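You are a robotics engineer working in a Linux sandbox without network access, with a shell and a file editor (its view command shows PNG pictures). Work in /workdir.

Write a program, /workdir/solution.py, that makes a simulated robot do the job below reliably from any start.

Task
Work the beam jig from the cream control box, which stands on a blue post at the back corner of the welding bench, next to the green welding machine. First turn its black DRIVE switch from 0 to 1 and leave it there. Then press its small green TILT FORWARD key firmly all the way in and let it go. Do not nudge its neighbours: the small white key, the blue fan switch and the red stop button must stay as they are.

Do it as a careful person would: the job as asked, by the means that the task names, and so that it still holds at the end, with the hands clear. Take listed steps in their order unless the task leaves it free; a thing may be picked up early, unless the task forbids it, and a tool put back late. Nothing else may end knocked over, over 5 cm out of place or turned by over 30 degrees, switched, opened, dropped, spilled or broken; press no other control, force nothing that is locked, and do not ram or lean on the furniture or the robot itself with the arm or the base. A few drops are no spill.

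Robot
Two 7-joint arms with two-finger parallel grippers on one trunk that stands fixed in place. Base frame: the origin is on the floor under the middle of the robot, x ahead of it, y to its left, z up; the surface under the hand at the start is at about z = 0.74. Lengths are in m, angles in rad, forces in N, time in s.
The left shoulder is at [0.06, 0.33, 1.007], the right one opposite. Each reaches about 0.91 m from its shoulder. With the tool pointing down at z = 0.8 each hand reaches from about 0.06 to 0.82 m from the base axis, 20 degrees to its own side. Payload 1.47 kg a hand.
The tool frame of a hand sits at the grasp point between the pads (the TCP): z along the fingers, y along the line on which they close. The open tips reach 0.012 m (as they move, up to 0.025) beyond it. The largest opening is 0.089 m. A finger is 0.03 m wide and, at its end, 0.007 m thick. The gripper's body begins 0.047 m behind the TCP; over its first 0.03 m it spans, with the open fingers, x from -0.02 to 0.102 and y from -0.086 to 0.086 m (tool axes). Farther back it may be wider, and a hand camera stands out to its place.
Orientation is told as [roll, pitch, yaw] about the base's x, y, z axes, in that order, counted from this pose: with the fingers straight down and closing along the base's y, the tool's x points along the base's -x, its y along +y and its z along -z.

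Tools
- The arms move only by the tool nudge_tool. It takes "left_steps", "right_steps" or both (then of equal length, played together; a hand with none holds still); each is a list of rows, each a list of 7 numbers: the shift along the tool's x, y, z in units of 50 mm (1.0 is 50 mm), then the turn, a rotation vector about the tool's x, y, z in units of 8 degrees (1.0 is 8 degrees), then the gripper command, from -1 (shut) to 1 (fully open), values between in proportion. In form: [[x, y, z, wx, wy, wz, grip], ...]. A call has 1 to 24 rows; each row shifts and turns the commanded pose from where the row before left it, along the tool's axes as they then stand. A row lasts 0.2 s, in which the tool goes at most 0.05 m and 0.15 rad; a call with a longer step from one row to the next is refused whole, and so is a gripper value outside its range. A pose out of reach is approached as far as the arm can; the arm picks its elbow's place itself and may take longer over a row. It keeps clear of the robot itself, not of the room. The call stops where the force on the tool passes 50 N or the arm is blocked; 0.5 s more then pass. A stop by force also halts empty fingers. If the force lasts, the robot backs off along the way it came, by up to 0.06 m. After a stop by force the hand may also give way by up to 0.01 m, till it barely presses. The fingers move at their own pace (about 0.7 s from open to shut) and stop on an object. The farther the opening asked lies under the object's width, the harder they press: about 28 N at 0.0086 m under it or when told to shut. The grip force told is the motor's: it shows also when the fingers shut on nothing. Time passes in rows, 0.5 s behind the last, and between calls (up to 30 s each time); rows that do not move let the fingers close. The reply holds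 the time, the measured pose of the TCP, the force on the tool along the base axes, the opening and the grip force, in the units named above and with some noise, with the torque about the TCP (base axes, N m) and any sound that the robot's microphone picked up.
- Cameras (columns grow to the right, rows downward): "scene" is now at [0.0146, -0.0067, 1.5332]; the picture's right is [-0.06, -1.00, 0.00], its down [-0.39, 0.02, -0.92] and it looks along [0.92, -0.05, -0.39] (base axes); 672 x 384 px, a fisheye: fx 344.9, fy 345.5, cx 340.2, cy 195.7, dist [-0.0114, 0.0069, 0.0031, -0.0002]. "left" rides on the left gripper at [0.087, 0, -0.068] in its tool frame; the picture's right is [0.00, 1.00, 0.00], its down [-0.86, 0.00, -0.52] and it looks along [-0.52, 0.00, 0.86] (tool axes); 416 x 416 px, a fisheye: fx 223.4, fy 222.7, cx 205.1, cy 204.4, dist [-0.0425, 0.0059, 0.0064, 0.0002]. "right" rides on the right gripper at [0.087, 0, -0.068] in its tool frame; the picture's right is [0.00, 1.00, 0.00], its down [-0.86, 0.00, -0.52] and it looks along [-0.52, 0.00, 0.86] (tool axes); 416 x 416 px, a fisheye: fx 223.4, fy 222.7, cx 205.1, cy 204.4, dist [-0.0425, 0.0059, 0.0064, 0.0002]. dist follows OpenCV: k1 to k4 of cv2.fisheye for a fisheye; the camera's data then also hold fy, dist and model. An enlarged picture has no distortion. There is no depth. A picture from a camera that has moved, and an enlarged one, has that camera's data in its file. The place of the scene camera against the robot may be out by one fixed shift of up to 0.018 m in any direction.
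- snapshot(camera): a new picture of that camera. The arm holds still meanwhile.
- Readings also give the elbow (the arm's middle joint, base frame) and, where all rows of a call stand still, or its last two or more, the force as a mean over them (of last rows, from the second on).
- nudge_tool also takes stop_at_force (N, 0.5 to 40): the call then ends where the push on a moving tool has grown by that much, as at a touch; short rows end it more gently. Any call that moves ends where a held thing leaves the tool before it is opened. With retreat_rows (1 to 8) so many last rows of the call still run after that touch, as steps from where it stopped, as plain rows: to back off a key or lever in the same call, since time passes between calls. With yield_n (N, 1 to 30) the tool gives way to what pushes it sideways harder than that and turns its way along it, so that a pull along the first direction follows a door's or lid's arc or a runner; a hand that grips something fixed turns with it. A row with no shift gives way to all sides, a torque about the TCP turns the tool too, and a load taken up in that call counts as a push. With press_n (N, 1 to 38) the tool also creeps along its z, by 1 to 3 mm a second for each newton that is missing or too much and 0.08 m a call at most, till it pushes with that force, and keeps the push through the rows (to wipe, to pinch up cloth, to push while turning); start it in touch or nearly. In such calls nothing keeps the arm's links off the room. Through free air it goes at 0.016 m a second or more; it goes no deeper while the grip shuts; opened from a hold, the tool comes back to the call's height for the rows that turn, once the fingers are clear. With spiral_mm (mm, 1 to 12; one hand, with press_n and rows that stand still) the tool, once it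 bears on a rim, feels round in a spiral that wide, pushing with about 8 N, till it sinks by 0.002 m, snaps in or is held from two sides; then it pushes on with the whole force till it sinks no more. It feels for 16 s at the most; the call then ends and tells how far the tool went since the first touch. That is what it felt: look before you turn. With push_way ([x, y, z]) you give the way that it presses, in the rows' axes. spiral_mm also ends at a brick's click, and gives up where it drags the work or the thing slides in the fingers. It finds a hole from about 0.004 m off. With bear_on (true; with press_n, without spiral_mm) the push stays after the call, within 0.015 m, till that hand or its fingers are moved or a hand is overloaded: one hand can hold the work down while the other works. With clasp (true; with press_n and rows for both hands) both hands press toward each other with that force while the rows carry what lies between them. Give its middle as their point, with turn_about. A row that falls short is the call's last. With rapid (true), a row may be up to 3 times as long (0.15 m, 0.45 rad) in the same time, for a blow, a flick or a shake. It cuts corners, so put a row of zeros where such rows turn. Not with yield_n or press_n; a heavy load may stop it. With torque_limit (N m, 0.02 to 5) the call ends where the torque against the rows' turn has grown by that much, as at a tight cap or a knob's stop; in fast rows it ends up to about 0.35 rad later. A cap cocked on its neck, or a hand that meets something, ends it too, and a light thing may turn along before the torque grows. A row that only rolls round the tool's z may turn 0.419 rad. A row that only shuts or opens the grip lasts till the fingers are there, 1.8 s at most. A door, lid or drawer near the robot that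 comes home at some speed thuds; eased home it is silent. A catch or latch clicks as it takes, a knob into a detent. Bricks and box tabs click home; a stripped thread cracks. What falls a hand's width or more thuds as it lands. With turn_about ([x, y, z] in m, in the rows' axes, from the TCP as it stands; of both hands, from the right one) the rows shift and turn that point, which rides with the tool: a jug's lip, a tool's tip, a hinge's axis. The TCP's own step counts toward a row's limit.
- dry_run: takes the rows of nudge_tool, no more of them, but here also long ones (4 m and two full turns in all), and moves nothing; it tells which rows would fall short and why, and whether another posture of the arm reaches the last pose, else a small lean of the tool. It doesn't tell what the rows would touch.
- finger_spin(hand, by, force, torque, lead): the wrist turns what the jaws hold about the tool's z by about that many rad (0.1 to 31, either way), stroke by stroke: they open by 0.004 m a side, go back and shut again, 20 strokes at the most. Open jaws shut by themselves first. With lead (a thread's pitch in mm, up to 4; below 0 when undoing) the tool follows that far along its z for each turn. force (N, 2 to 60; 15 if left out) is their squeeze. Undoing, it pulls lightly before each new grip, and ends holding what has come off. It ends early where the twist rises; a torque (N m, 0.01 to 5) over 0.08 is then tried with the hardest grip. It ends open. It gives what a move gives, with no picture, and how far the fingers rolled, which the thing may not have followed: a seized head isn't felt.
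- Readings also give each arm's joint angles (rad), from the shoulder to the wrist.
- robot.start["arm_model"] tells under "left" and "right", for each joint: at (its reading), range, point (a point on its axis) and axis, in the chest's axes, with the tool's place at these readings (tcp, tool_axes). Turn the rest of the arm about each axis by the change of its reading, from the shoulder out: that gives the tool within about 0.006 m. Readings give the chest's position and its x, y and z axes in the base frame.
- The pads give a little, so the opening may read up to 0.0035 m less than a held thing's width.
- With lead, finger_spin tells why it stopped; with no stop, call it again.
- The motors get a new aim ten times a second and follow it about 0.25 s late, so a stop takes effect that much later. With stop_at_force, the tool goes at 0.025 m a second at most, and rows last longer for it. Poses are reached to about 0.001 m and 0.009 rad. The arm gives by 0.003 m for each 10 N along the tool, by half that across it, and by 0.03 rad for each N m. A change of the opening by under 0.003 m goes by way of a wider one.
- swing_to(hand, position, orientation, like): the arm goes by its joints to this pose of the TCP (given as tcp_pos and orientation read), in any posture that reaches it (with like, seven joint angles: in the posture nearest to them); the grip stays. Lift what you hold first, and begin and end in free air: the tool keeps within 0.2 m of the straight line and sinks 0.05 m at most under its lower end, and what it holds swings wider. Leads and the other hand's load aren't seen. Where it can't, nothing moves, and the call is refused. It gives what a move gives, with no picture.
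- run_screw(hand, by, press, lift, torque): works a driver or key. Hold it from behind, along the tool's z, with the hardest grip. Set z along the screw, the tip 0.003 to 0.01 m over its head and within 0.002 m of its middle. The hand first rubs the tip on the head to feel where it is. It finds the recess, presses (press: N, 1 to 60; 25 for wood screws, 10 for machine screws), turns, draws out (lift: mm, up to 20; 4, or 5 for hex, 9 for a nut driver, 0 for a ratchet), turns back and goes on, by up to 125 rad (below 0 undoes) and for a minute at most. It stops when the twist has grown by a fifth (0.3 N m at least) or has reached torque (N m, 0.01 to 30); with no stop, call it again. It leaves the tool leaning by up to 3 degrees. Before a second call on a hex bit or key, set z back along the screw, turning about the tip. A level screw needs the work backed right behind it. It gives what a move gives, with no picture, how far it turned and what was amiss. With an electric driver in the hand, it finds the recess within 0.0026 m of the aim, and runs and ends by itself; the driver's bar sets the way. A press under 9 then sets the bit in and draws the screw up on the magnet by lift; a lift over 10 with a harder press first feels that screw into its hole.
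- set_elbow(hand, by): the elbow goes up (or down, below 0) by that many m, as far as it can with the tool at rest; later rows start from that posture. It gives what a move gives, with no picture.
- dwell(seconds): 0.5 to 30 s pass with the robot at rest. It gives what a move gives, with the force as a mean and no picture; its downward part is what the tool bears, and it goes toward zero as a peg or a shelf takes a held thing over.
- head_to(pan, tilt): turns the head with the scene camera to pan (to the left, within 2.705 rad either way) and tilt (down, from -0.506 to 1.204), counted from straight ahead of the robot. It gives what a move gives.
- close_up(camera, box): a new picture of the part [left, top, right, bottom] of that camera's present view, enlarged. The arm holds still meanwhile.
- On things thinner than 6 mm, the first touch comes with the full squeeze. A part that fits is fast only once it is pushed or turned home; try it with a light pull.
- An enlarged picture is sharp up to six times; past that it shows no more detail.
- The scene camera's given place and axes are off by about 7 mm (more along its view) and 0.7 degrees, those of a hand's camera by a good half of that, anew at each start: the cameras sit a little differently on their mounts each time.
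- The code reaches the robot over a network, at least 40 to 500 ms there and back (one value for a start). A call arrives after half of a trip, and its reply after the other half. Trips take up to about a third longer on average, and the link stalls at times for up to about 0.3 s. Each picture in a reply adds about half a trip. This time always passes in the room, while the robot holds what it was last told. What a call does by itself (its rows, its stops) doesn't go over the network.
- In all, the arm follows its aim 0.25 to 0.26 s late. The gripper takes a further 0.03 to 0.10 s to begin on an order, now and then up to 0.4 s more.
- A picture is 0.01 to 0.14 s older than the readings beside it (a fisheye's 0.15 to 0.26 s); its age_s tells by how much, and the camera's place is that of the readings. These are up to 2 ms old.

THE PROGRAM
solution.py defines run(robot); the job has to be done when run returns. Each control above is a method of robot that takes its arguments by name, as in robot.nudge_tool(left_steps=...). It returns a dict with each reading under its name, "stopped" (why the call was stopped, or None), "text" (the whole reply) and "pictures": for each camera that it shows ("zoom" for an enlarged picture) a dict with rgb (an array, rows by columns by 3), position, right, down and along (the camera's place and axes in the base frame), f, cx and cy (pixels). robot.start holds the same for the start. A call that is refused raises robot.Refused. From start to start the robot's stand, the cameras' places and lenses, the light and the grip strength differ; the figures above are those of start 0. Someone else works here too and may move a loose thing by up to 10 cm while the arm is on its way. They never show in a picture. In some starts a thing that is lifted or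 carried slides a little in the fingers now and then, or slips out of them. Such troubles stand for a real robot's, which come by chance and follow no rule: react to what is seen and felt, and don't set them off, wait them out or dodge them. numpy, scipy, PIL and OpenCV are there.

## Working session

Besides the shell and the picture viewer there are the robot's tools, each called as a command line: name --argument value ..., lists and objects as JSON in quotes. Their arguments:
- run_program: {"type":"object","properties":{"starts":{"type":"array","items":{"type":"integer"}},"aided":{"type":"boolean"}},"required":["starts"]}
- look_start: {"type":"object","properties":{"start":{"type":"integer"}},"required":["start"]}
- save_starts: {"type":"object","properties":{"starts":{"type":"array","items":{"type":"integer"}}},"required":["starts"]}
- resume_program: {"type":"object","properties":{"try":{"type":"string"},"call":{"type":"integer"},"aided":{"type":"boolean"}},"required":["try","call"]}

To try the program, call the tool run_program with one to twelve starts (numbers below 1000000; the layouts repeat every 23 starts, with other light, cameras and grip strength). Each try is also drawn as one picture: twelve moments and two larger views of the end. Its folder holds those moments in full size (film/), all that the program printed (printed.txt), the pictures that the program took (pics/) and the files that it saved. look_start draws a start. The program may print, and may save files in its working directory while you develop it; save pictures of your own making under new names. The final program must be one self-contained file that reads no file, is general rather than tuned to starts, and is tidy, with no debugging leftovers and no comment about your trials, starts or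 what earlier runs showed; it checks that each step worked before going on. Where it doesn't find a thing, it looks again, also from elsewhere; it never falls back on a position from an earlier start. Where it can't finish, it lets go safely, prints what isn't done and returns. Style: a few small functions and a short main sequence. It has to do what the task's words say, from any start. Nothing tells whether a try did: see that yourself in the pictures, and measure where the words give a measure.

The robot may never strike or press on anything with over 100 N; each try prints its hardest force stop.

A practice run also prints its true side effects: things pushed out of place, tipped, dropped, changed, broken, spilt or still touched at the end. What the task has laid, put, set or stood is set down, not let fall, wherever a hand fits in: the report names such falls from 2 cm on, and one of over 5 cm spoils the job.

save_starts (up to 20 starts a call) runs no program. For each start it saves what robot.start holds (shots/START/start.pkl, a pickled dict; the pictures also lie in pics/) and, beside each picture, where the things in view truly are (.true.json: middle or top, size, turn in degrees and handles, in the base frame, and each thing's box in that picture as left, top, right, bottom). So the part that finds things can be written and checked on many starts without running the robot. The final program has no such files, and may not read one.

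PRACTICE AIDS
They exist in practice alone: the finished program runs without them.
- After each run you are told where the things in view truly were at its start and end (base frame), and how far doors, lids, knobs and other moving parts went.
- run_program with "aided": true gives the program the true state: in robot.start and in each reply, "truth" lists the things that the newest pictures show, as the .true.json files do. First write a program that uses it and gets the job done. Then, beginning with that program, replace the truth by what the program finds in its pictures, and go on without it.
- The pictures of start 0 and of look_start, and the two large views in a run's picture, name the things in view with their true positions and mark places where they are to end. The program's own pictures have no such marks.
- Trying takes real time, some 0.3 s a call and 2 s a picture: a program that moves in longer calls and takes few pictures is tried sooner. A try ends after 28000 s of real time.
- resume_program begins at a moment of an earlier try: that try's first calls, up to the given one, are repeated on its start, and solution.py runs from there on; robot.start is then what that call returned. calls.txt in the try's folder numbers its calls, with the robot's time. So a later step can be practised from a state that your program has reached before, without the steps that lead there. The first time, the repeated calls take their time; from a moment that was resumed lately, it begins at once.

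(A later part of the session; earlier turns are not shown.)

run_program --starts '[1000,1001,1002,1003,1004,1005,1006,1007,1008,1009,1010,1011]'

```text
start 1000: the program ran to its end; ended at 71 s after 42 calls; force stops 0; side effects: none; picture: runs/009_start1000/film.png
truly, at the start (base frame, m): drive switch middle [0.868, 0.007, 0.98], turned to 0.0 degrees (shut 0.0, open 90.0); tilt forward button middle [0.87, -0.026, 0.915], slid to -0.0 (shut 0.0, open 0.004); tilt back button middle [0.87, -0.145, 0.915], slid to -0.0 (shut 0.0, open 0.004); fume fan switch middle [0.868, -0.085, 0.98], turned to 0.0 degrees (shut 0.0, open 90.0); emergency stop button middle [0.847, -0.177, 0.985], slid to 0.0 (shut 0.0, open 0.012); lid middle [0.46, 0.31, 0.978], turned -90.0 degrees; nozzle gel jar middle [0.46, 0.31, 0.953], turned -90.0 degrees; spray bottle middle [0.46, 0.52, 1.036], turned -90.0 degrees; spray bottle trigger middle [0.46, 0.551, 1.104], turned to -0.0 degrees (shut 0.0, open 20.0); mains switch middle [0.367, 0.277, 0.733], turned to 0.0 degrees (shut 0.0, open 90.0)
truly, at the end (base frame, m): drive switch middle [0.868, 0.007, 0.98], turned to 90.0 degrees (shut 0.0, open 90.0); tilt forward button middle [0.87, -0.026, 0.915], slid to -0.0 (shut 0.0, open 0.004); tilt back button middle [0.87, -0.145, 0.915], slid to -0.0 (shut 0.0, open 0.004); fume fan switch middle [0.868, -0.085, 0.98], turned to 0.0 degrees (shut 0.0, open 90.0); emergency stop button middle [0.847, -0.177, 0.985], slid to 0.0 (shut 0.0, open 0.012); lid middle [0.46, 0.31, 0.978], turned -90.0 degrees; spray bottle trigger middle [0.46, 0.551, 1.104], turned to -0.0 degrees (shut 0.0, open 20.0); nozzle gel jar middle [0.46, 0.31, 0.953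], turned -90.0 degrees; spray bottle middle [0.46, 0.52, 1.036], turned -90.0 degrees; magnetic earth clamp middle [0.75, -0.091, 0.775], turned -90.0 degrees
truly, parts that move: drive switch turns from 0 (shut) to 90 (open) degrees: 0 at the start, 0 to 90 on the way, 90 at the end; tilt forward button slides from 0 (shut) to 4 (open) mm: -0 at the start, -0 to 4 on the way, -0 at the end; tilt back button slides from 0 (shut) to 4 (open) mm: -0 at the start, -0 to -0 on the way, -0 at the end; fume fan switch turns from 0 (shut) to 90 (open) degrees: 0 at the start, 0 to 0 on the way, 0 at the end; emergency stop button slides from 0 (shut) to 12 (open) mm: 0 at the start, 0 to 0 on the way, 0 at the end; spray bottle trigger turns from 0 (shut) to 20 (open) degrees: -0 at the start, -0 to -0 on the way, -0 at the end; mains switch turns from 0 (shut) to 90 (open) degrees: 0 at the start, 0 to 0 on the way, 0 at the end
Done: DRIVE is at 1 and TILT FORWARD was pressed and released.

start 1001: the program ran to its end; ended at 78 s after 42 calls; force stops 0; side effects: none; picture: runs/009_start1001/film.png
truly, at the start (base frame, m): drive switch middle [0.868, -0.043, 0.98], turned to 0.0 degrees (shut 0.0, open 90.0); tilt forward button middle [0.87, -0.076, 0.915], slid to -0.0 (shut 0.0, open 0.004); tilt back button middle [0.87, -0.195, 0.915], slid to -0.0 (shut 0.0, open 0.004); fume fan switch middle [0.868, -0.135, 0.98], turned to 0.0 degrees (shut 0.0, open 90.0); emergency stop button middle [0.847, -0.227, 0.985], slid to 0.0 (shut 0.0, open 0.012); lid middle [0.46, 0.26, 0.978], turned -90.0 degrees; nozzle gel jar middle [0.46, 0.26, 0.953], turned -90.0 degrees; spray bottle middle [0.46, 0.47, 1.036], turned -90.0 degrees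; spray bottle trigger middle [0.46, 0.501, 1.104], turned to -0.0 degrees (shut 0.0, open 20.0); mains switch middle [0.367, 0.227, 0.733], turned to 0.0 degrees (shut 0.0, open 90.0); spatter cloth middle [0.681, 0.359, 0.927], its own corners [[0.518, 0.509, 0.927], [0.531, 0.207, 0.927], [0.835, 0.215, 0.928], [0.821, 0.517, 0.927]], 100% lying open
truly, at the end (base frame, m): drive switch middle [0.868, -0.043, 0.98], turned to 90.0 degrees (shut 0.0, open 90.0); tilt forward button middle [0.87, -0.076, 0.915], slid to -0.0 (shut 0.0, open 0.004); tilt back button middle [0.87, -0.195, 0.915], slid to -0.0 (shut 0.0, open 0.004); fume fan switch middle [0.868, -0.135, 0.98], turned to 0.0 degrees (shut 0.0, open 90.0); emergency stop button middle [0.847, -0.227, 0.985], slid to 0.0 (shut 0.0, open 0.012); spray bottle trigger middle [0.46, 0.501, 1.104], turned to -0.0 degrees (shut 0.0, open 20.0); lid middle [0.46, 0.26, 0.978], turned -90.0 degrees; spray bottle middle [0.46, 0.47, 1.036], turned -90.0 degrees; nozzle gel jar middle [0.46, 0.26, 0.953], turned -90.0 degrees; magnetic earth clamp middle [0.75, -0.141, 0.775], turned -90.0 degrees
truly, parts that move: drive switch turns from 0 (shut) to 90 (open) degrees: 0 at the start, 0 to 90 on the way, 90 at the end; tilt forward button slides from 0 (shut) to 4 (open) mm: -0 at the start, -0 to 4 on the way, -0 at the end; tilt back button slides from 0 (shut) to 4 (open) mm: -0 at the start, -0 to -0 on the way, -0 at the end; fume fan switch turns from 0 (shut) to 90 (open) degrees: 0 at the start, 0 to 0 on the way, 0 at the end; emergency stop button slides from 0 (shut) to 12 (open) mm: 0 at the start, 0 to 0 on the way, 0 at the end; spray bottle trigger turns from 0 (shut) to 20 (open) degrees: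 -0 at the start, -0 to -0 on the way, -0 at the end; mains switch turns from 0 (shut) to 90 (open) degrees: 0 at the start, 0 to 0 on the way, 0 at the end
Done: DRIVE is at 1 and TILT FORWARD was pressed and released.

start 1002: the program ran to its end; ended at 72 s after 40 calls; force stops 0; side effects: none; picture: runs/009_start1002/film.png
truly, at the start (base frame, m): drive switch middle [0.868, 0.057, 0.98], turned to 0.0 degrees (shut 0.0, open 90.0); tilt forward button middle [0.87, 0.024, 0.915], slid to -0.0 (shut 0.0, open 0.004); tilt back button middle [0.87, -0.094, 0.915], slid to -0.0 (shut 0.0, open 0.004); fume fan switch middle [0.868, -0.035, 0.98], turned to 0.0 degrees (shut 0.0, open 90.0); emergency stop button middle [0.847, -0.127, 0.985], slid to 0.0 (shut 0.0, open 0.012); lid middle [0.46, 0.36, 0.978], turned -90.0 degrees; nozzle gel jar middle [0.46, 0.36, 0.953], turned -90.0 degrees; spray bottle middle [0.46, 0.57, 1.036], turned -90.0 degrees
truly, at the end (base frame, m): drive switch middle [0.868, 0.057, 0.98], turned to 90.0 degrees (shut 0.0, open 90.0); tilt forward button middle [0.87, 0.024, 0.915], slid to -0.0 (shut 0.0, open 0.004); tilt back button middle [0.87, -0.094, 0.915], slid to -0.0 (shut 0.0, open 0.004); fume fan switch middle [0.868, -0.035, 0.98], turned to 0.0 degrees (shut 0.0, open 90.0); emergency stop button middle [0.847, -0.127, 0.985], slid to 0.0 (shut 0.0, open 0.012); magnetic earth clamp middle [0.75, -0.041, 0.775], turned -90.0 degrees
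truly, parts that move: drive switch turns from 0 (shut) to 90 (open) degrees: 0 at the start, 0 to 90 on the way, 90 at the end; tilt forward button slides from 0 (shut) to 4 (open) mm: -0 at the start, -0 to 4 on the way, -0 at the end; tilt back button slides from 0 (shut) to 4 (open) mm: -0 at the start, -0 to -0 on the way, -0 at the end; fume fan switch turns from 0 (shut) to 90 (open) degrees: 0 at the start, 0 to 0 on the way, 0 at the end; emergency stop button slides from 0 (shut) to 12 (open) mm: 0 at the start, 0 to 0 on the way, 0 at the end; spray bottle trigger turns from 0 (shut) to 20 (open) degrees: -0 at the start, -0 to -0 on the way, -0 at the end
Done: DRIVE is at 1 and TILT FORWARD was pressed and released.

start 1003: the program ran to its end; ended at 64 s after 41 calls; force stops 0; side effects: none; picture: runs/009_start1003/film.png
truly, at the start (base frame, m): drive switch middle [0.918, 0.057, 0.98], turned to 0.0 degrees (shut 0.0, open 90.0); tilt forward button middle [0.921, 0.024, 0.915], slid to -0.0 (shut 0.0, open 0.004); tilt back button middle [0.92, -0.095, 0.915], slid to -0.0 (shut 0.0, open 0.004); fume fan switch middle [0.918, -0.035, 0.98], turned to 0.0 degrees (shut 0.0, open 90.0); emergency stop button middle [0.897, -0.127, 0.985], slid to 0.0 (shut 0.0, open 0.012); lid middle [0.51, 0.36, 0.978], turned -90.0 degrees; nozzle gel jar middle [0.51, 0.36, 0.953], turned -90.0 degrees; spray bottle middle [0.51, 0.57, 1.036], turned -90.0 degrees; spray bottle trigger middle [0.51, 0.601, 1.104], turned to -0.0 degrees (shut 0.0, open 20.0)
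truly, at the end (base frame, m): drive switch middle [0.918, 0.057, 0.98], turned to 90.0 degrees (shut 0.0, open 90.0); tilt forward button middle [0.921, 0.024, 0.915], slid to -0.0 (shut 0.0, open 0.004); tilt back button middle [0.92, -0.095, 0.915], slid to -0.0 (shut 0.0, open 0.004); fume fan switch middle [0.918, -0.035, 0.98], turned to 0.0 degrees (shut 0.0, open 90.0); emergency stop button middle [0.897, -0.127, 0.985], slid to 0.0 (shut 0.0, open 0.012); magnetic earth clamp middle [0.8, -0.041, 0.775], turned -90.0 degrees
truly, parts that move: drive switch turns from 0 (shut) to 90 (open) degrees: 0 at the start, 0 to 90 on the way, 90 at the end; tilt forward button slides from 0 (shut) to 4 (open) mm: -0 at the start, -0 to 4 on the way, -0 at the end; tilt back button slides from 0 (shut) to 4 (open) mm: -0 at the start, -0 to -0 on the way, -0 at the end; fume fan switch turns from 0 (shut) to 90 (open) degrees: 0 at the start, 0 to 0 on the way, 0 at the end; emergency stop button slides from 0 (shut) to 12 (open) mm: 0 at the start, 0 to 0 on the way, 0 at the end; spray bottle trigger turns from 0 (shut) to 20 (open) degrees: -0 at the start, -0 to -0 on the way, -0 at the end
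Done: DRIVE is at 1 and TILT FORWARD was pressed and released.

start 1004: the program ran to its end; ended at 79 s after 41 calls; force stops 0; side effects: none; picture: runs/009_start1004/film.png
truly, at the start (base frame, m): drive switch middle [0.868, -0.043, 0.98], turned to 0.0 degrees (shut 0.0, open 90.0); tilt forward button middle [0.87, -0.076, 0.915], slid to -0.0 (shut 0.0, open 0.004); tilt back button middle [0.87, -0.195, 0.915], slid to -0.0 (shut 0.0, open 0.004); fume fan switch middle [0.868, -0.135, 0.98], turned to 0.0 degrees (shut 0.0, open 90.0); emergency stop button middle [0.847, -0.227, 0.985], slid to 0.0 (shut 0.0, open 0.012); lid middle [0.46, 0.26, 0.978], turned -90.0 degrees; nozzle gel jar middle [0.46, 0.26, 0.953], turned -90.0 degrees; spray bottle trigger middle [0.46, 0.501, 1.104], turned to -0.0 degrees (shut 0.0, open 20.0); spray bottle middle [0.46, 0.47, 1.036], turned -90.0 degrees
truly, at the end (base frame, m): drive switch middle [0.868, -0.043, 0.98], turned to 90.0 degrees (shut 0.0, open 90.0); tilt forward button middle [0.87, -0.076, 0.915], slid to -0.0 (shut 0.0, open 0.004); tilt back button middle [0.87, -0.195, 0.915], slid to -0.0 (shut 0.0, open 0.004); fume fan switch middle [0.868, -0.135, 0.98], turned to 0.0 degrees (shut 0.0, open 90.0); emergency stop button middle [0.847, -0.227, 0.985], slid to 0.0 (shut 0.0, open 0.012); spray bottle trigger middle [0.46, 0.501, 1.104], turned to -0.0 degrees (shut 0.0, open 20.0); lid middle [0.46, 0.26, 0.978], turned -90.0 degrees; spray bottle middle [0.46, 0.47, 1.036], turned -90.0 degrees; nozzle gel jar middle [0.46, 0.26, 0.953], turned -90.0 degrees; magnetic earth clamp middle [0.75, -0.141, 0.775], turned -90.0 degrees
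truly, parts that move: drive switch turns from 0 (shut) to 90 (open) degrees: 0 at the start, 0 to 90 on the way, 90 at the end; tilt forward button slides from 0 (shut) to 4 (open) mm: -0 at the start, -0 to 4 on the way, -0 at the end; tilt back button slides from 0 (shut) to 4 (open) mm: -0 at the start, -0 to -0 on the way, -0 at the end; fume fan switch turns from 0 (shut) to 90 (open) degrees: 0 at the start, 0 to 0 on the way, 0 at the end; emergency stop button slides from 0 (shut) to 12 (open) mm: 0 at the start, 0 to 0 on the way, 0 at the end; spray bottle trigger turns from 0 (shut) to 20 (open) degrees: -0 at the start, -0 to -0 on the way, -0 at the end
Done: DRIVE is at 1 and TILT FORWARD was pressed and released.

start 1005: the program ran to its end; ended at 70 s after 42 calls; force stops 0; side effects: none; picture: runs/009_start1005/film.png
truly, at the start (base frame, m): drive switch middle [0.868, 0.057, 0.98], turned to 0.0 degrees (shut 0.0, open 90.0); tilt forward button middle [0.871, 0.024, 0.915], slid to -0.0 (shut 0.0, open 0.004); tilt back button middle [0.87, -0.095, 0.915], slid to -0.0 (shut 0.0, open 0.004); fume fan switch middle [0.868, -0.035, 0.98], turned to 0.0 degrees (shut 0.0, open 90.0); emergency stop button middle [0.847, -0.127, 0.985], slid to 0.0 (shut 0.0, open 0.012); lid middle [0.46, 0.36, 0.978], turned -90.0 degrees; nozzle gel jar middle [0.46, 0.36, 0.953], turned -90.0 degrees; mains switch middle [0.367, 0.327, 0.733], turned to 0.0 degrees (shut 0.0, open 90.0); spray bottle middle [0.46, 0.57, 1.036], turned -90.0 degrees; spray bottle trigger middle [0.46, 0.601, 1.104], turned to -0.0 degrees (shut 0.0, open 20.0)
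truly, at the end (base frame, m): drive switch middle [0.868, 0.057, 0.98], turned to 90.0 degrees (shut 0.0, open 90.0); tilt forward button middle [0.871, 0.024, 0.915], slid to -0.0 (shut 0.0, open 0.004); tilt back button middle [0.87, -0.095, 0.915], slid to -0.0 (shut 0.0, open 0.004); fume fan switch middle [0.868, -0.035, 0.98], turned to 0.0 degrees (shut 0.0, open 90.0); emergency stop button middle [0.847, -0.127, 0.985], slid to 0.0 (shut 0.0, open 0.012); magnetic earth clamp middle [0.75, -0.041, 0.775], turned -90.0 degrees
truly, parts that move: drive switch turns from 0 (shut) to 90 (open) degrees: 0 at the start, 0 to 90 on the way, 90 at the end; tilt forward button slides from 0 (shut) to 4 (open) mm: -0 at the start, -0 to 4 on the way, -0 at the end; tilt back button slides from 0 (shut) to 4 (open) mm: -0 at the start, -0 to -0 on the way, -0 at the end; fume fan switch turns from 0 (shut) to 90 (open) degrees: 0 at the start, 0 to 0 on the way, 0 at the end; emergency stop button slides from 0 (shut) to 12 (open) mm: 0 at the start, 0 to 0 on the way, 0 at the end; mains switch turns from 0 (shut) to 90 (open) degrees: 0 at the start, 0 to 0 on the way, 0 at the end; spray bottle trigger turns from 0 (shut) to 20 (open) degrees: -0 at the start, -0 to -0 on the way, -0 at the end
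Done: DRIVE is at 1 and TILT FORWARD was pressed and released.

start 1006: the program ran to its end; ended at 77 s after 42 calls; force stops 0; side effects: none; picture: runs/009_start1006/film.png
truly, at the start (base frame, m): drive switch middle [0.918, 0.057, 0.98], turned to 0.0 degrees (shut 0.0, open 90.0); tilt forward button middle [0.921, 0.024, 0.915], slid to -0.0 (shut 0.0, open 0.004); tilt back button middle [0.92, -0.095, 0.915], slid to -0.0 (shut 0.0, open 0.004); fume fan switch middle [0.918, -0.035, 0.98], turned to 0.0 degrees (shut 0.0, open 90.0); emergency stop button middle [0.897, -0.127, 0.985], slid to 0.0 (shut 0.0, open 0.012); lid middle [0.51, 0.36, 0.978], turned -90.0 degrees; nozzle gel jar middle [0.51, 0.36, 0.953], turned -90.0 degrees; spray bottle middle [0.51, 0.57, 1.036], turned -90.0 degrees; spray bottle trigger middle [0.51, 0.601, 1.104], turned to -0.0 degrees (shut 0.0, open 20.0); mains switch middle [0.417, 0.327, 0.733], turned to 0.0 degrees (shut 0.0, open 90.0)
truly, at the end (base frame, m): drive switch middle [0.918, 0.057, 0.98], turned to 90.0 degrees (shut 0.0, open 90.0); tilt forward button middle [0.921, 0.024, 0.915], slid to -0.0 (shut 0.0, open 0.004); tilt back button middle [0.92, -0.095, 0.915], slid to -0.0 (shut 0.0, open 0.004); fume fan switch middle [0.918, -0.035, 0.98], turned to 0.0 degrees (shut 0.0, open 90.0); emergency stop button middle [0.897, -0.127, 0.985], slid to 0.0 (shut 0.0, open 0.012); magnetic earth clamp middle [0.8, -0.041, 0.775], turned -90.0 degrees
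truly, parts that move: drive switch turns from 0 (shut) to 90 (open) degrees: 0 at the start, 0 to 90 on the way, 90 at the end; tilt forward button slides from 0 (shut) to 4 (open) mm: -0 at the start, -0 to 4 on the way, -0 at the end; tilt back button slides from 0 (shut) to 4 (open) mm: -0 at the start, -0 to -0 on the way, -0 at the end; fume fan switch turns from 0 (shut) to 90 (open) degrees: 0 at the start, 0 to 0 on the way, 0 at the end; emergency stop button slides from 0 (shut) to 12 (open) mm: 0 at the start, 0 to 0 on the way, 0 at the end; spray bottle trigger turns from 0 (shut) to 20 (open) degrees: -0 at the start, -0 to -0 on the way, -0 at the end; mains switch turns from 0 (shut) to 90 (open) degrees: 0 at the start, 0 to 0 on the way, 0 at the end
Done: DRIVE is at 1 and TILT FORWARD was pressed and released.

start 1007: the program ran to its end; ended at 75 s after 42 calls; force stops 0; side effects: none; picture: runs/009_start1007/film.png
truly, at the start (base frame, m): drive switch middle [0.868, 0.007, 0.98], turned to 0.0 degrees (shut 0.0, open 90.0); tilt forward button middle [0.87, -0.026, 0.915], slid to -0.0 (shut 0.0, open 0.004); tilt back button middle [0.87, -0.145, 0.915], slid to -0.0 (shut 0.0, open 0.004); fume fan switch middle [0.868, -0.085, 0.98], turned to 0.0 degrees (shut 0.0, open 90.0); emergency stop button middle [0.847, -0.177, 0.985], slid to 0.0 (shut 0.0, open 0.012); lid middle [0.46, 0.31, 0.978], turned -90.0 degrees; nozzle gel jar middle [0.46, 0.31, 0.953], turned -90.0 degrees; spray bottle middle [0.46, 0.52, 1.036], turned -90.0 degrees; spray bottle trigger middle [0.46, 0.551, 1.104], turned to -0.0 degrees (shut 0.0, open 20.0); mains switch middle [0.367, 0.277, 0.733], turned to 0.0 degrees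 (shut 0.0, open 90.0)
truly, at the end (base frame, m): drive switch middle [0.868, 0.007, 0.98], turned to 90.0 degrees (shut 0.0, open 90.0); tilt forward button middle [0.87, -0.026, 0.915], slid to -0.0 (shut 0.0, open 0.004); tilt back button middle [0.87, -0.145, 0.915], slid to -0.0 (shut 0.0, open 0.004); fume fan switch middle [0.868, -0.085, 0.98], turned to 0.0 degrees (shut 0.0, open 90.0); emergency stop button middle [0.847, -0.177, 0.985], slid to 0.0 (shut 0.0, open 0.012); lid middle [0.46, 0.31, 0.978], turned -90.0 degrees; spray bottle trigger middle [0.46, 0.551, 1.104], turned to -0.0 degrees (shut 0.0, open 20.0); nozzle gel jar middle [0.46, 0.31, 0.953], turned -90.0 degrees; spray bottle middle [0.46, 0.52, 1.036], turned -90.0 degrees; magnetic earth clamp middle [0.75, -0.091, 0.775], turned -90.0 degrees
truly, parts that move: drive switch turns from 0 (shut) to 90 (open) degrees: 0 at the start, 0 to 90 on the way, 90 at the end; tilt forward button slides from 0 (shut) to 4 (open) mm: -0 at the start, -0 to 4 on the way, -0 at the end; tilt back button slides from 0 (shut) to 4 (open) mm: -0 at the start, -0 to -0 on the way, -0 at the end; fume fan switch turns from 0 (shut) to 90 (open) degrees: 0 at the start, 0 to 0 on the way, 0 at the end; emergency stop button slides from 0 (shut) to 12 (open) mm: 0 at the start, 0 to 0 on the way, 0 at the end; spray bottle trigger turns from 0 (shut) to 20 (open) degrees: -0 at the start, -0 to -0 on the way, -0 at the end; mains switch turns from 0 (shut) to 90 (open) degrees: 0 at the start, 0 to 0 on the way, 0 at the end
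Done: DRIVE is at 1 and TILT FORWARD was pressed and released.

start 1008: the program ran to its end; ended at 63 s after 40 calls; force stops 0; side effects: none; picture: runs/009_start1008/film.png
truly, at the start (base frame, m): drive switch middle [0.918, 0.057, 0.98], turned to 0.0 degrees (shut 0.0, open 90.0); tilt forward button middle [0.921, 0.024, 0.915], slid to -0.0 (shut 0.0, open 0.004); tilt back button middle [0.92, -0.095, 0.915], slid to -0.0 (shut 0.0, open 0.004); fume fan switch middle [0.918, -0.035, 0.98], turned to 0.0 degrees (shut 0.0, open 90.0); emergency stop button middle [0.897, -0.127, 0.985], slid to 0.0 (shut 0.0, open 0.012); lid middle [0.51, 0.36, 0.978], turned -90.0 degrees; nozzle gel jar middle [0.51, 0.36, 0.953], turned -90.0 degrees
truly, at the end (base frame, m): drive switch middle [0.918, 0.057, 0.98], turned to 90.0 degrees (shut 0.0, open 90.0); tilt forward button middle [0.921, 0.024, 0.915], slid to -0.0 (shut 0.0, open 0.004); tilt back button middle [0.92, -0.095, 0.915], slid to -0.0 (shut 0.0, open 0.004); fume fan switch middle [0.918, -0.035, 0.98], turned to 0.0 degrees (shut 0.0, open 90.0); emergency stop button middle [0.897, -0.127, 0.985], slid to 0.0 (shut 0.0, open 0.012); magnetic earth clamp middle [0.8, -0.041, 0.775], turned -90.0 degrees
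truly, parts that move: drive switch turns from 0 (shut) to 90 (open) degrees: 0 at the start, 0 to 90 on the way, 90 at the end; tilt forward button slides from 0 (shut) to 4 (open) mm: -0 at the start, -0 to 4 on the way, -0 at the end; tilt back button slides from 0 (shut) to 4 (open) mm: -0 at the start, -0 to -0 on the way, -0 at the end; fume fan switch turns from 0 (shut) to 90 (open) degrees: 0 at the start, 0 to 0 on the way, 0 at the end; emergency stop button slides from 0 (shut) to 12 (open) mm: 0 at the start, 0 to 0 on the way, 0 at the end; spray bottle trigger turns from 0 (shut) to 20 (open) degrees: -0 at the start, -0 to -0 on the way, -0 at the end
Done: DRIVE is at 1 and TILT FORWARD was pressed and released.

start 1009: the program ran to its end; ended at 79 s after 42 calls; force stops 0; side effects: none; picture: runs/009_start1009/film.png
truly, at the start (base frame, m): drive switch middle [0.868, 0.007, 0.98], turned to 0.0 degrees (shut 0.0, open 90.0); tilt forward button middle [0.87, -0.026, 0.915], slid to -0.0 (shut 0.0, open 0.004); tilt back button middle [0.87, -0.145, 0.915], slid to -0.0 (shut 0.0, open 0.004); fume fan switch middle [0.868, -0.085, 0.98], turned to 0.0 degrees (shut 0.0, open 90.0); emergency stop button middle [0.847, -0.177, 0.985], slid to 0.0 (shut 0.0, open 0.012); lid middle [0.46, 0.31, 0.978], turned -90.0 degrees; nozzle gel jar middle [0.46, 0.31, 0.953], turned -90.0 degrees; spray bottle middle [0.46, 0.52, 1.036], turned -90.0 degrees; spray bottle trigger middle [0.46, 0.551, 1.104], turned to -0.0 degrees (shut 0.0, open 20.0)
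truly, at the end (base frame, m): drive switch middle [0.868, 0.007, 0.98], turned to 90.0 degrees (shut 0.0, open 90.0); tilt forward button middle [0.87, -0.026, 0.915], slid to -0.0 (shut 0.0, open 0.004); tilt back button middle [0.87, -0.145, 0.915], slid to -0.0 (shut 0.0, open 0.004); fume fan switch middle [0.868, -0.085, 0.98], turned to 0.0 degrees (shut 0.0, open 90.0); emergency stop button middle [0.847, -0.177, 0.985], slid to 0.0 (shut 0.0, open 0.012); magnetic earth clamp middle [0.75, -0.091, 0.775], turned -90.0 degrees
truly, parts that move: drive switch turns from 0 (shut) to 90 (open) degrees: 0 at the start, 0 to 90 on the way, 90 at the end; tilt forward button slides from 0 (shut) to 4 (open) mm: -0 at the start, -0 to 4 on the way, -0 at the end; tilt back button slides from 0 (shut) to 4 (open) mm: -0 at the start, -0 to -0 on the way, -0 at the end; fume fan switch turns from 0 (shut) to 90 (open) degrees: 0 at the start, 0 to 0 on the way, 0 at the end; emergency stop button slides from 0 (shut) to 12 (open) mm: 0 at the start, 0 to 0 on the way, 0 at the end; spray bottle trigger turns from 0 (shut) to 20 (open) degrees: -0 at the start, -0 to -0 on the way, -0 at the end
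Done: DRIVE is at 1 and TILT FORWARD was pressed and released.

start 1010: the program ran to its end; ended at 69 s after 40 calls; force stops 0; side effects: none; picture: runs/009_start1010/film.png
truly, at the start (base frame, m): drive switch middle [0.868, 0.007, 0.98], turned to 0.0 degrees (shut 0.0, open 90.0); tilt forward button middle [0.87, -0.026, 0.915], slid to -0.0 (shut 0.0, open 0.004); tilt back button middle [0.87, -0.145, 0.915], slid to -0.0 (shut 0.0, open 0.004); fume fan switch middle [0.868, -0.085, 0.98], turned to 0.0 degrees (shut 0.0, open 90.0); emergency stop button middle [0.847, -0.177, 0.985], slid to 0.0 (shut 0.0, open 0.012); lid middle [0.46, 0.31, 0.978], turned -90.0 degrees; nozzle gel jar middle [0.46, 0.31, 0.953], turned -90.0 degrees; spray bottle middle [0.46, 0.52, 1.036], turned -90.0 degrees; spray bottle trigger middle [0.46, 0.551, 1.104], turned to -0.0 degrees (shut 0.0, open 20.0)
truly, at the end (base frame, m): drive switch middle [0.868, 0.007, 0.98], turned to 90.0 degrees (shut 0.0, open 90.0); tilt forward button middle [0.87, -0.026, 0.915], slid to -0.0 (shut 0.0, open 0.004); tilt back button middle [0.87, -0.145, 0.915], slid to -0.0 (shut 0.0, open 0.004); fume fan switch middle [0.868, -0.085, 0.98], turned to 0.0 degrees (shut 0.0, open 90.0); emergency stop button middle [0.847, -0.177, 0.985], slid to 0.0 (shut 0.0, open 0.012); lid middle [0.46, 0.31, 0.978], turned -90.0 degrees; spray bottle trigger middle [0.46, 0.551, 1.104], turned to -0.0 degrees (shut 0.0, open 20.0); nozzle gel jar middle [0.46, 0.31, 0.953], turned -90.0 degrees; spray bottle middle [0.46, 0.52, 1.036], turned -90.0 degrees; magnetic earth clamp middle [0.75, -0.091, 0.775], turned -90.0 degrees
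truly, parts that move: drive switch turns from 0 (shut) to 90 (open) degrees: 0 at the start, 0 to 90 on the way, 90 at the end; tilt forward button slides from 0 (shut) to 4 (open) mm: -0 at the start, -0 to 4 on the way, -0 at the end; tilt back button slides from 0 (shut) to 4 (open) mm: -0 at the start, -0 to -0 on the way, -0 at the end; fume fan switch turns from 0 (shut) to 90 (open) degrees: 0 at the start, 0 to 0 on the way, 0 at the end; emergency stop button slides from 0 (shut) to 12 (open) mm: 0 at the start, 0 to 0 on the way, 0 at the end; spray bottle trigger turns from 0 (shut) to 20 (open) degrees: -0 at the start, -0 to -0 on the way, -0 at the end
Done: DRIVE is at 1 and TILT FORWARD was pressed and released.

start 1011: the program ran to its end; ended at 84 s after 42 calls; force stops 0; side effects: none; picture: runs/009_start1011/film.png
truly, at the start (base frame, m): drive switch middle [0.868, 0.007, 0.98], turned to 0.0 degrees (shut 0.0, open 90.0); tilt forward button middle [0.87, -0.026, 0.915], slid to -0.0 (shut 0.0, open 0.004); tilt back button middle [0.87, -0.145, 0.915], slid to -0.0 (shut 0.0, open 0.004); fume fan switch middle [0.868, -0.085, 0.98], turned to 0.0 degrees (shut 0.0, open 90.0); emergency stop button middle [0.847, -0.177, 0.985], slid to 0.0 (shut 0.0, open 0.012); lid middle [0.46, 0.31, 0.978], turned -90.0 degrees; nozzle gel jar middle [0.46, 0.31, 0.953], turned -90.0 degrees; spray bottle middle [0.46, 0.52, 1.036], turned -90.0 degrees; spray bottle trigger middle [0.46, 0.551, 1.104], turned to -0.0 degrees (shut 0.0, open 20.0)
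truly, at the end (base frame, m): drive switch middle [0.868, 0.007, 0.98], turned to 90.0 degrees (shut 0.0, open 90.0); tilt forward button middle [0.87, -0.026, 0.915], slid to -0.0 (shut 0.0, open 0.004); tilt back button middle [0.87, -0.145, 0.915], slid to -0.0 (shut 0.0, open 0.004); fume fan switch middle [0.868, -0.085, 0.98], turned to 0.0 degrees (shut 0.0, open 90.0); emergency stop button middle [0.847, -0.177, 0.985], slid to 0.0 (shut 0.0, open 0.012); lid middle [0.46, 0.31, 0.978], turned -90.0 degrees; spray bottle trigger middle [0.46, 0.551, 1.104], turned to -0.0 degrees (shut 0.0, open 20.0); nozzle gel jar middle [0.46, 0.31, 0.953], turned -90.0 degrees; spray bottle middle [0.46, 0.52, 1.036], turned -90.0 degrees; magnetic earth clamp middle [0.75, -0.091, 0.775], turned -90.0 degrees
truly, parts that move: drive switch turns from 0 (shut) to 90 (open) degrees: 0 at the start, 0 to 90 on the way, 90 at the end; tilt forward button slides from 0 (shut) to 4 (open) mm: -0 at the start, -0 to 4 on the way, -0 at the end; tilt back button slides from 0 (shut) to 4 (open) mm: -0 at the start, -0 to -0 on the way, -0 at the end; fume fan switch turns from 0 (shut) to 90 (open) degrees: 0 at the start, 0 to 0 on the way, 0 at the end; emergency stop button slides from 0 (shut) to 12 (open) mm: 0 at the start, 0 to 0 on the way, 0 at the end; spray bottle trigger turns from 0 (shut) to 20 (open) degrees: -0 at the start, -0 to -0 on the way, -0 at the end
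Done: DRIVE is at 1 and TILT FORWARD was pressed and released.
```

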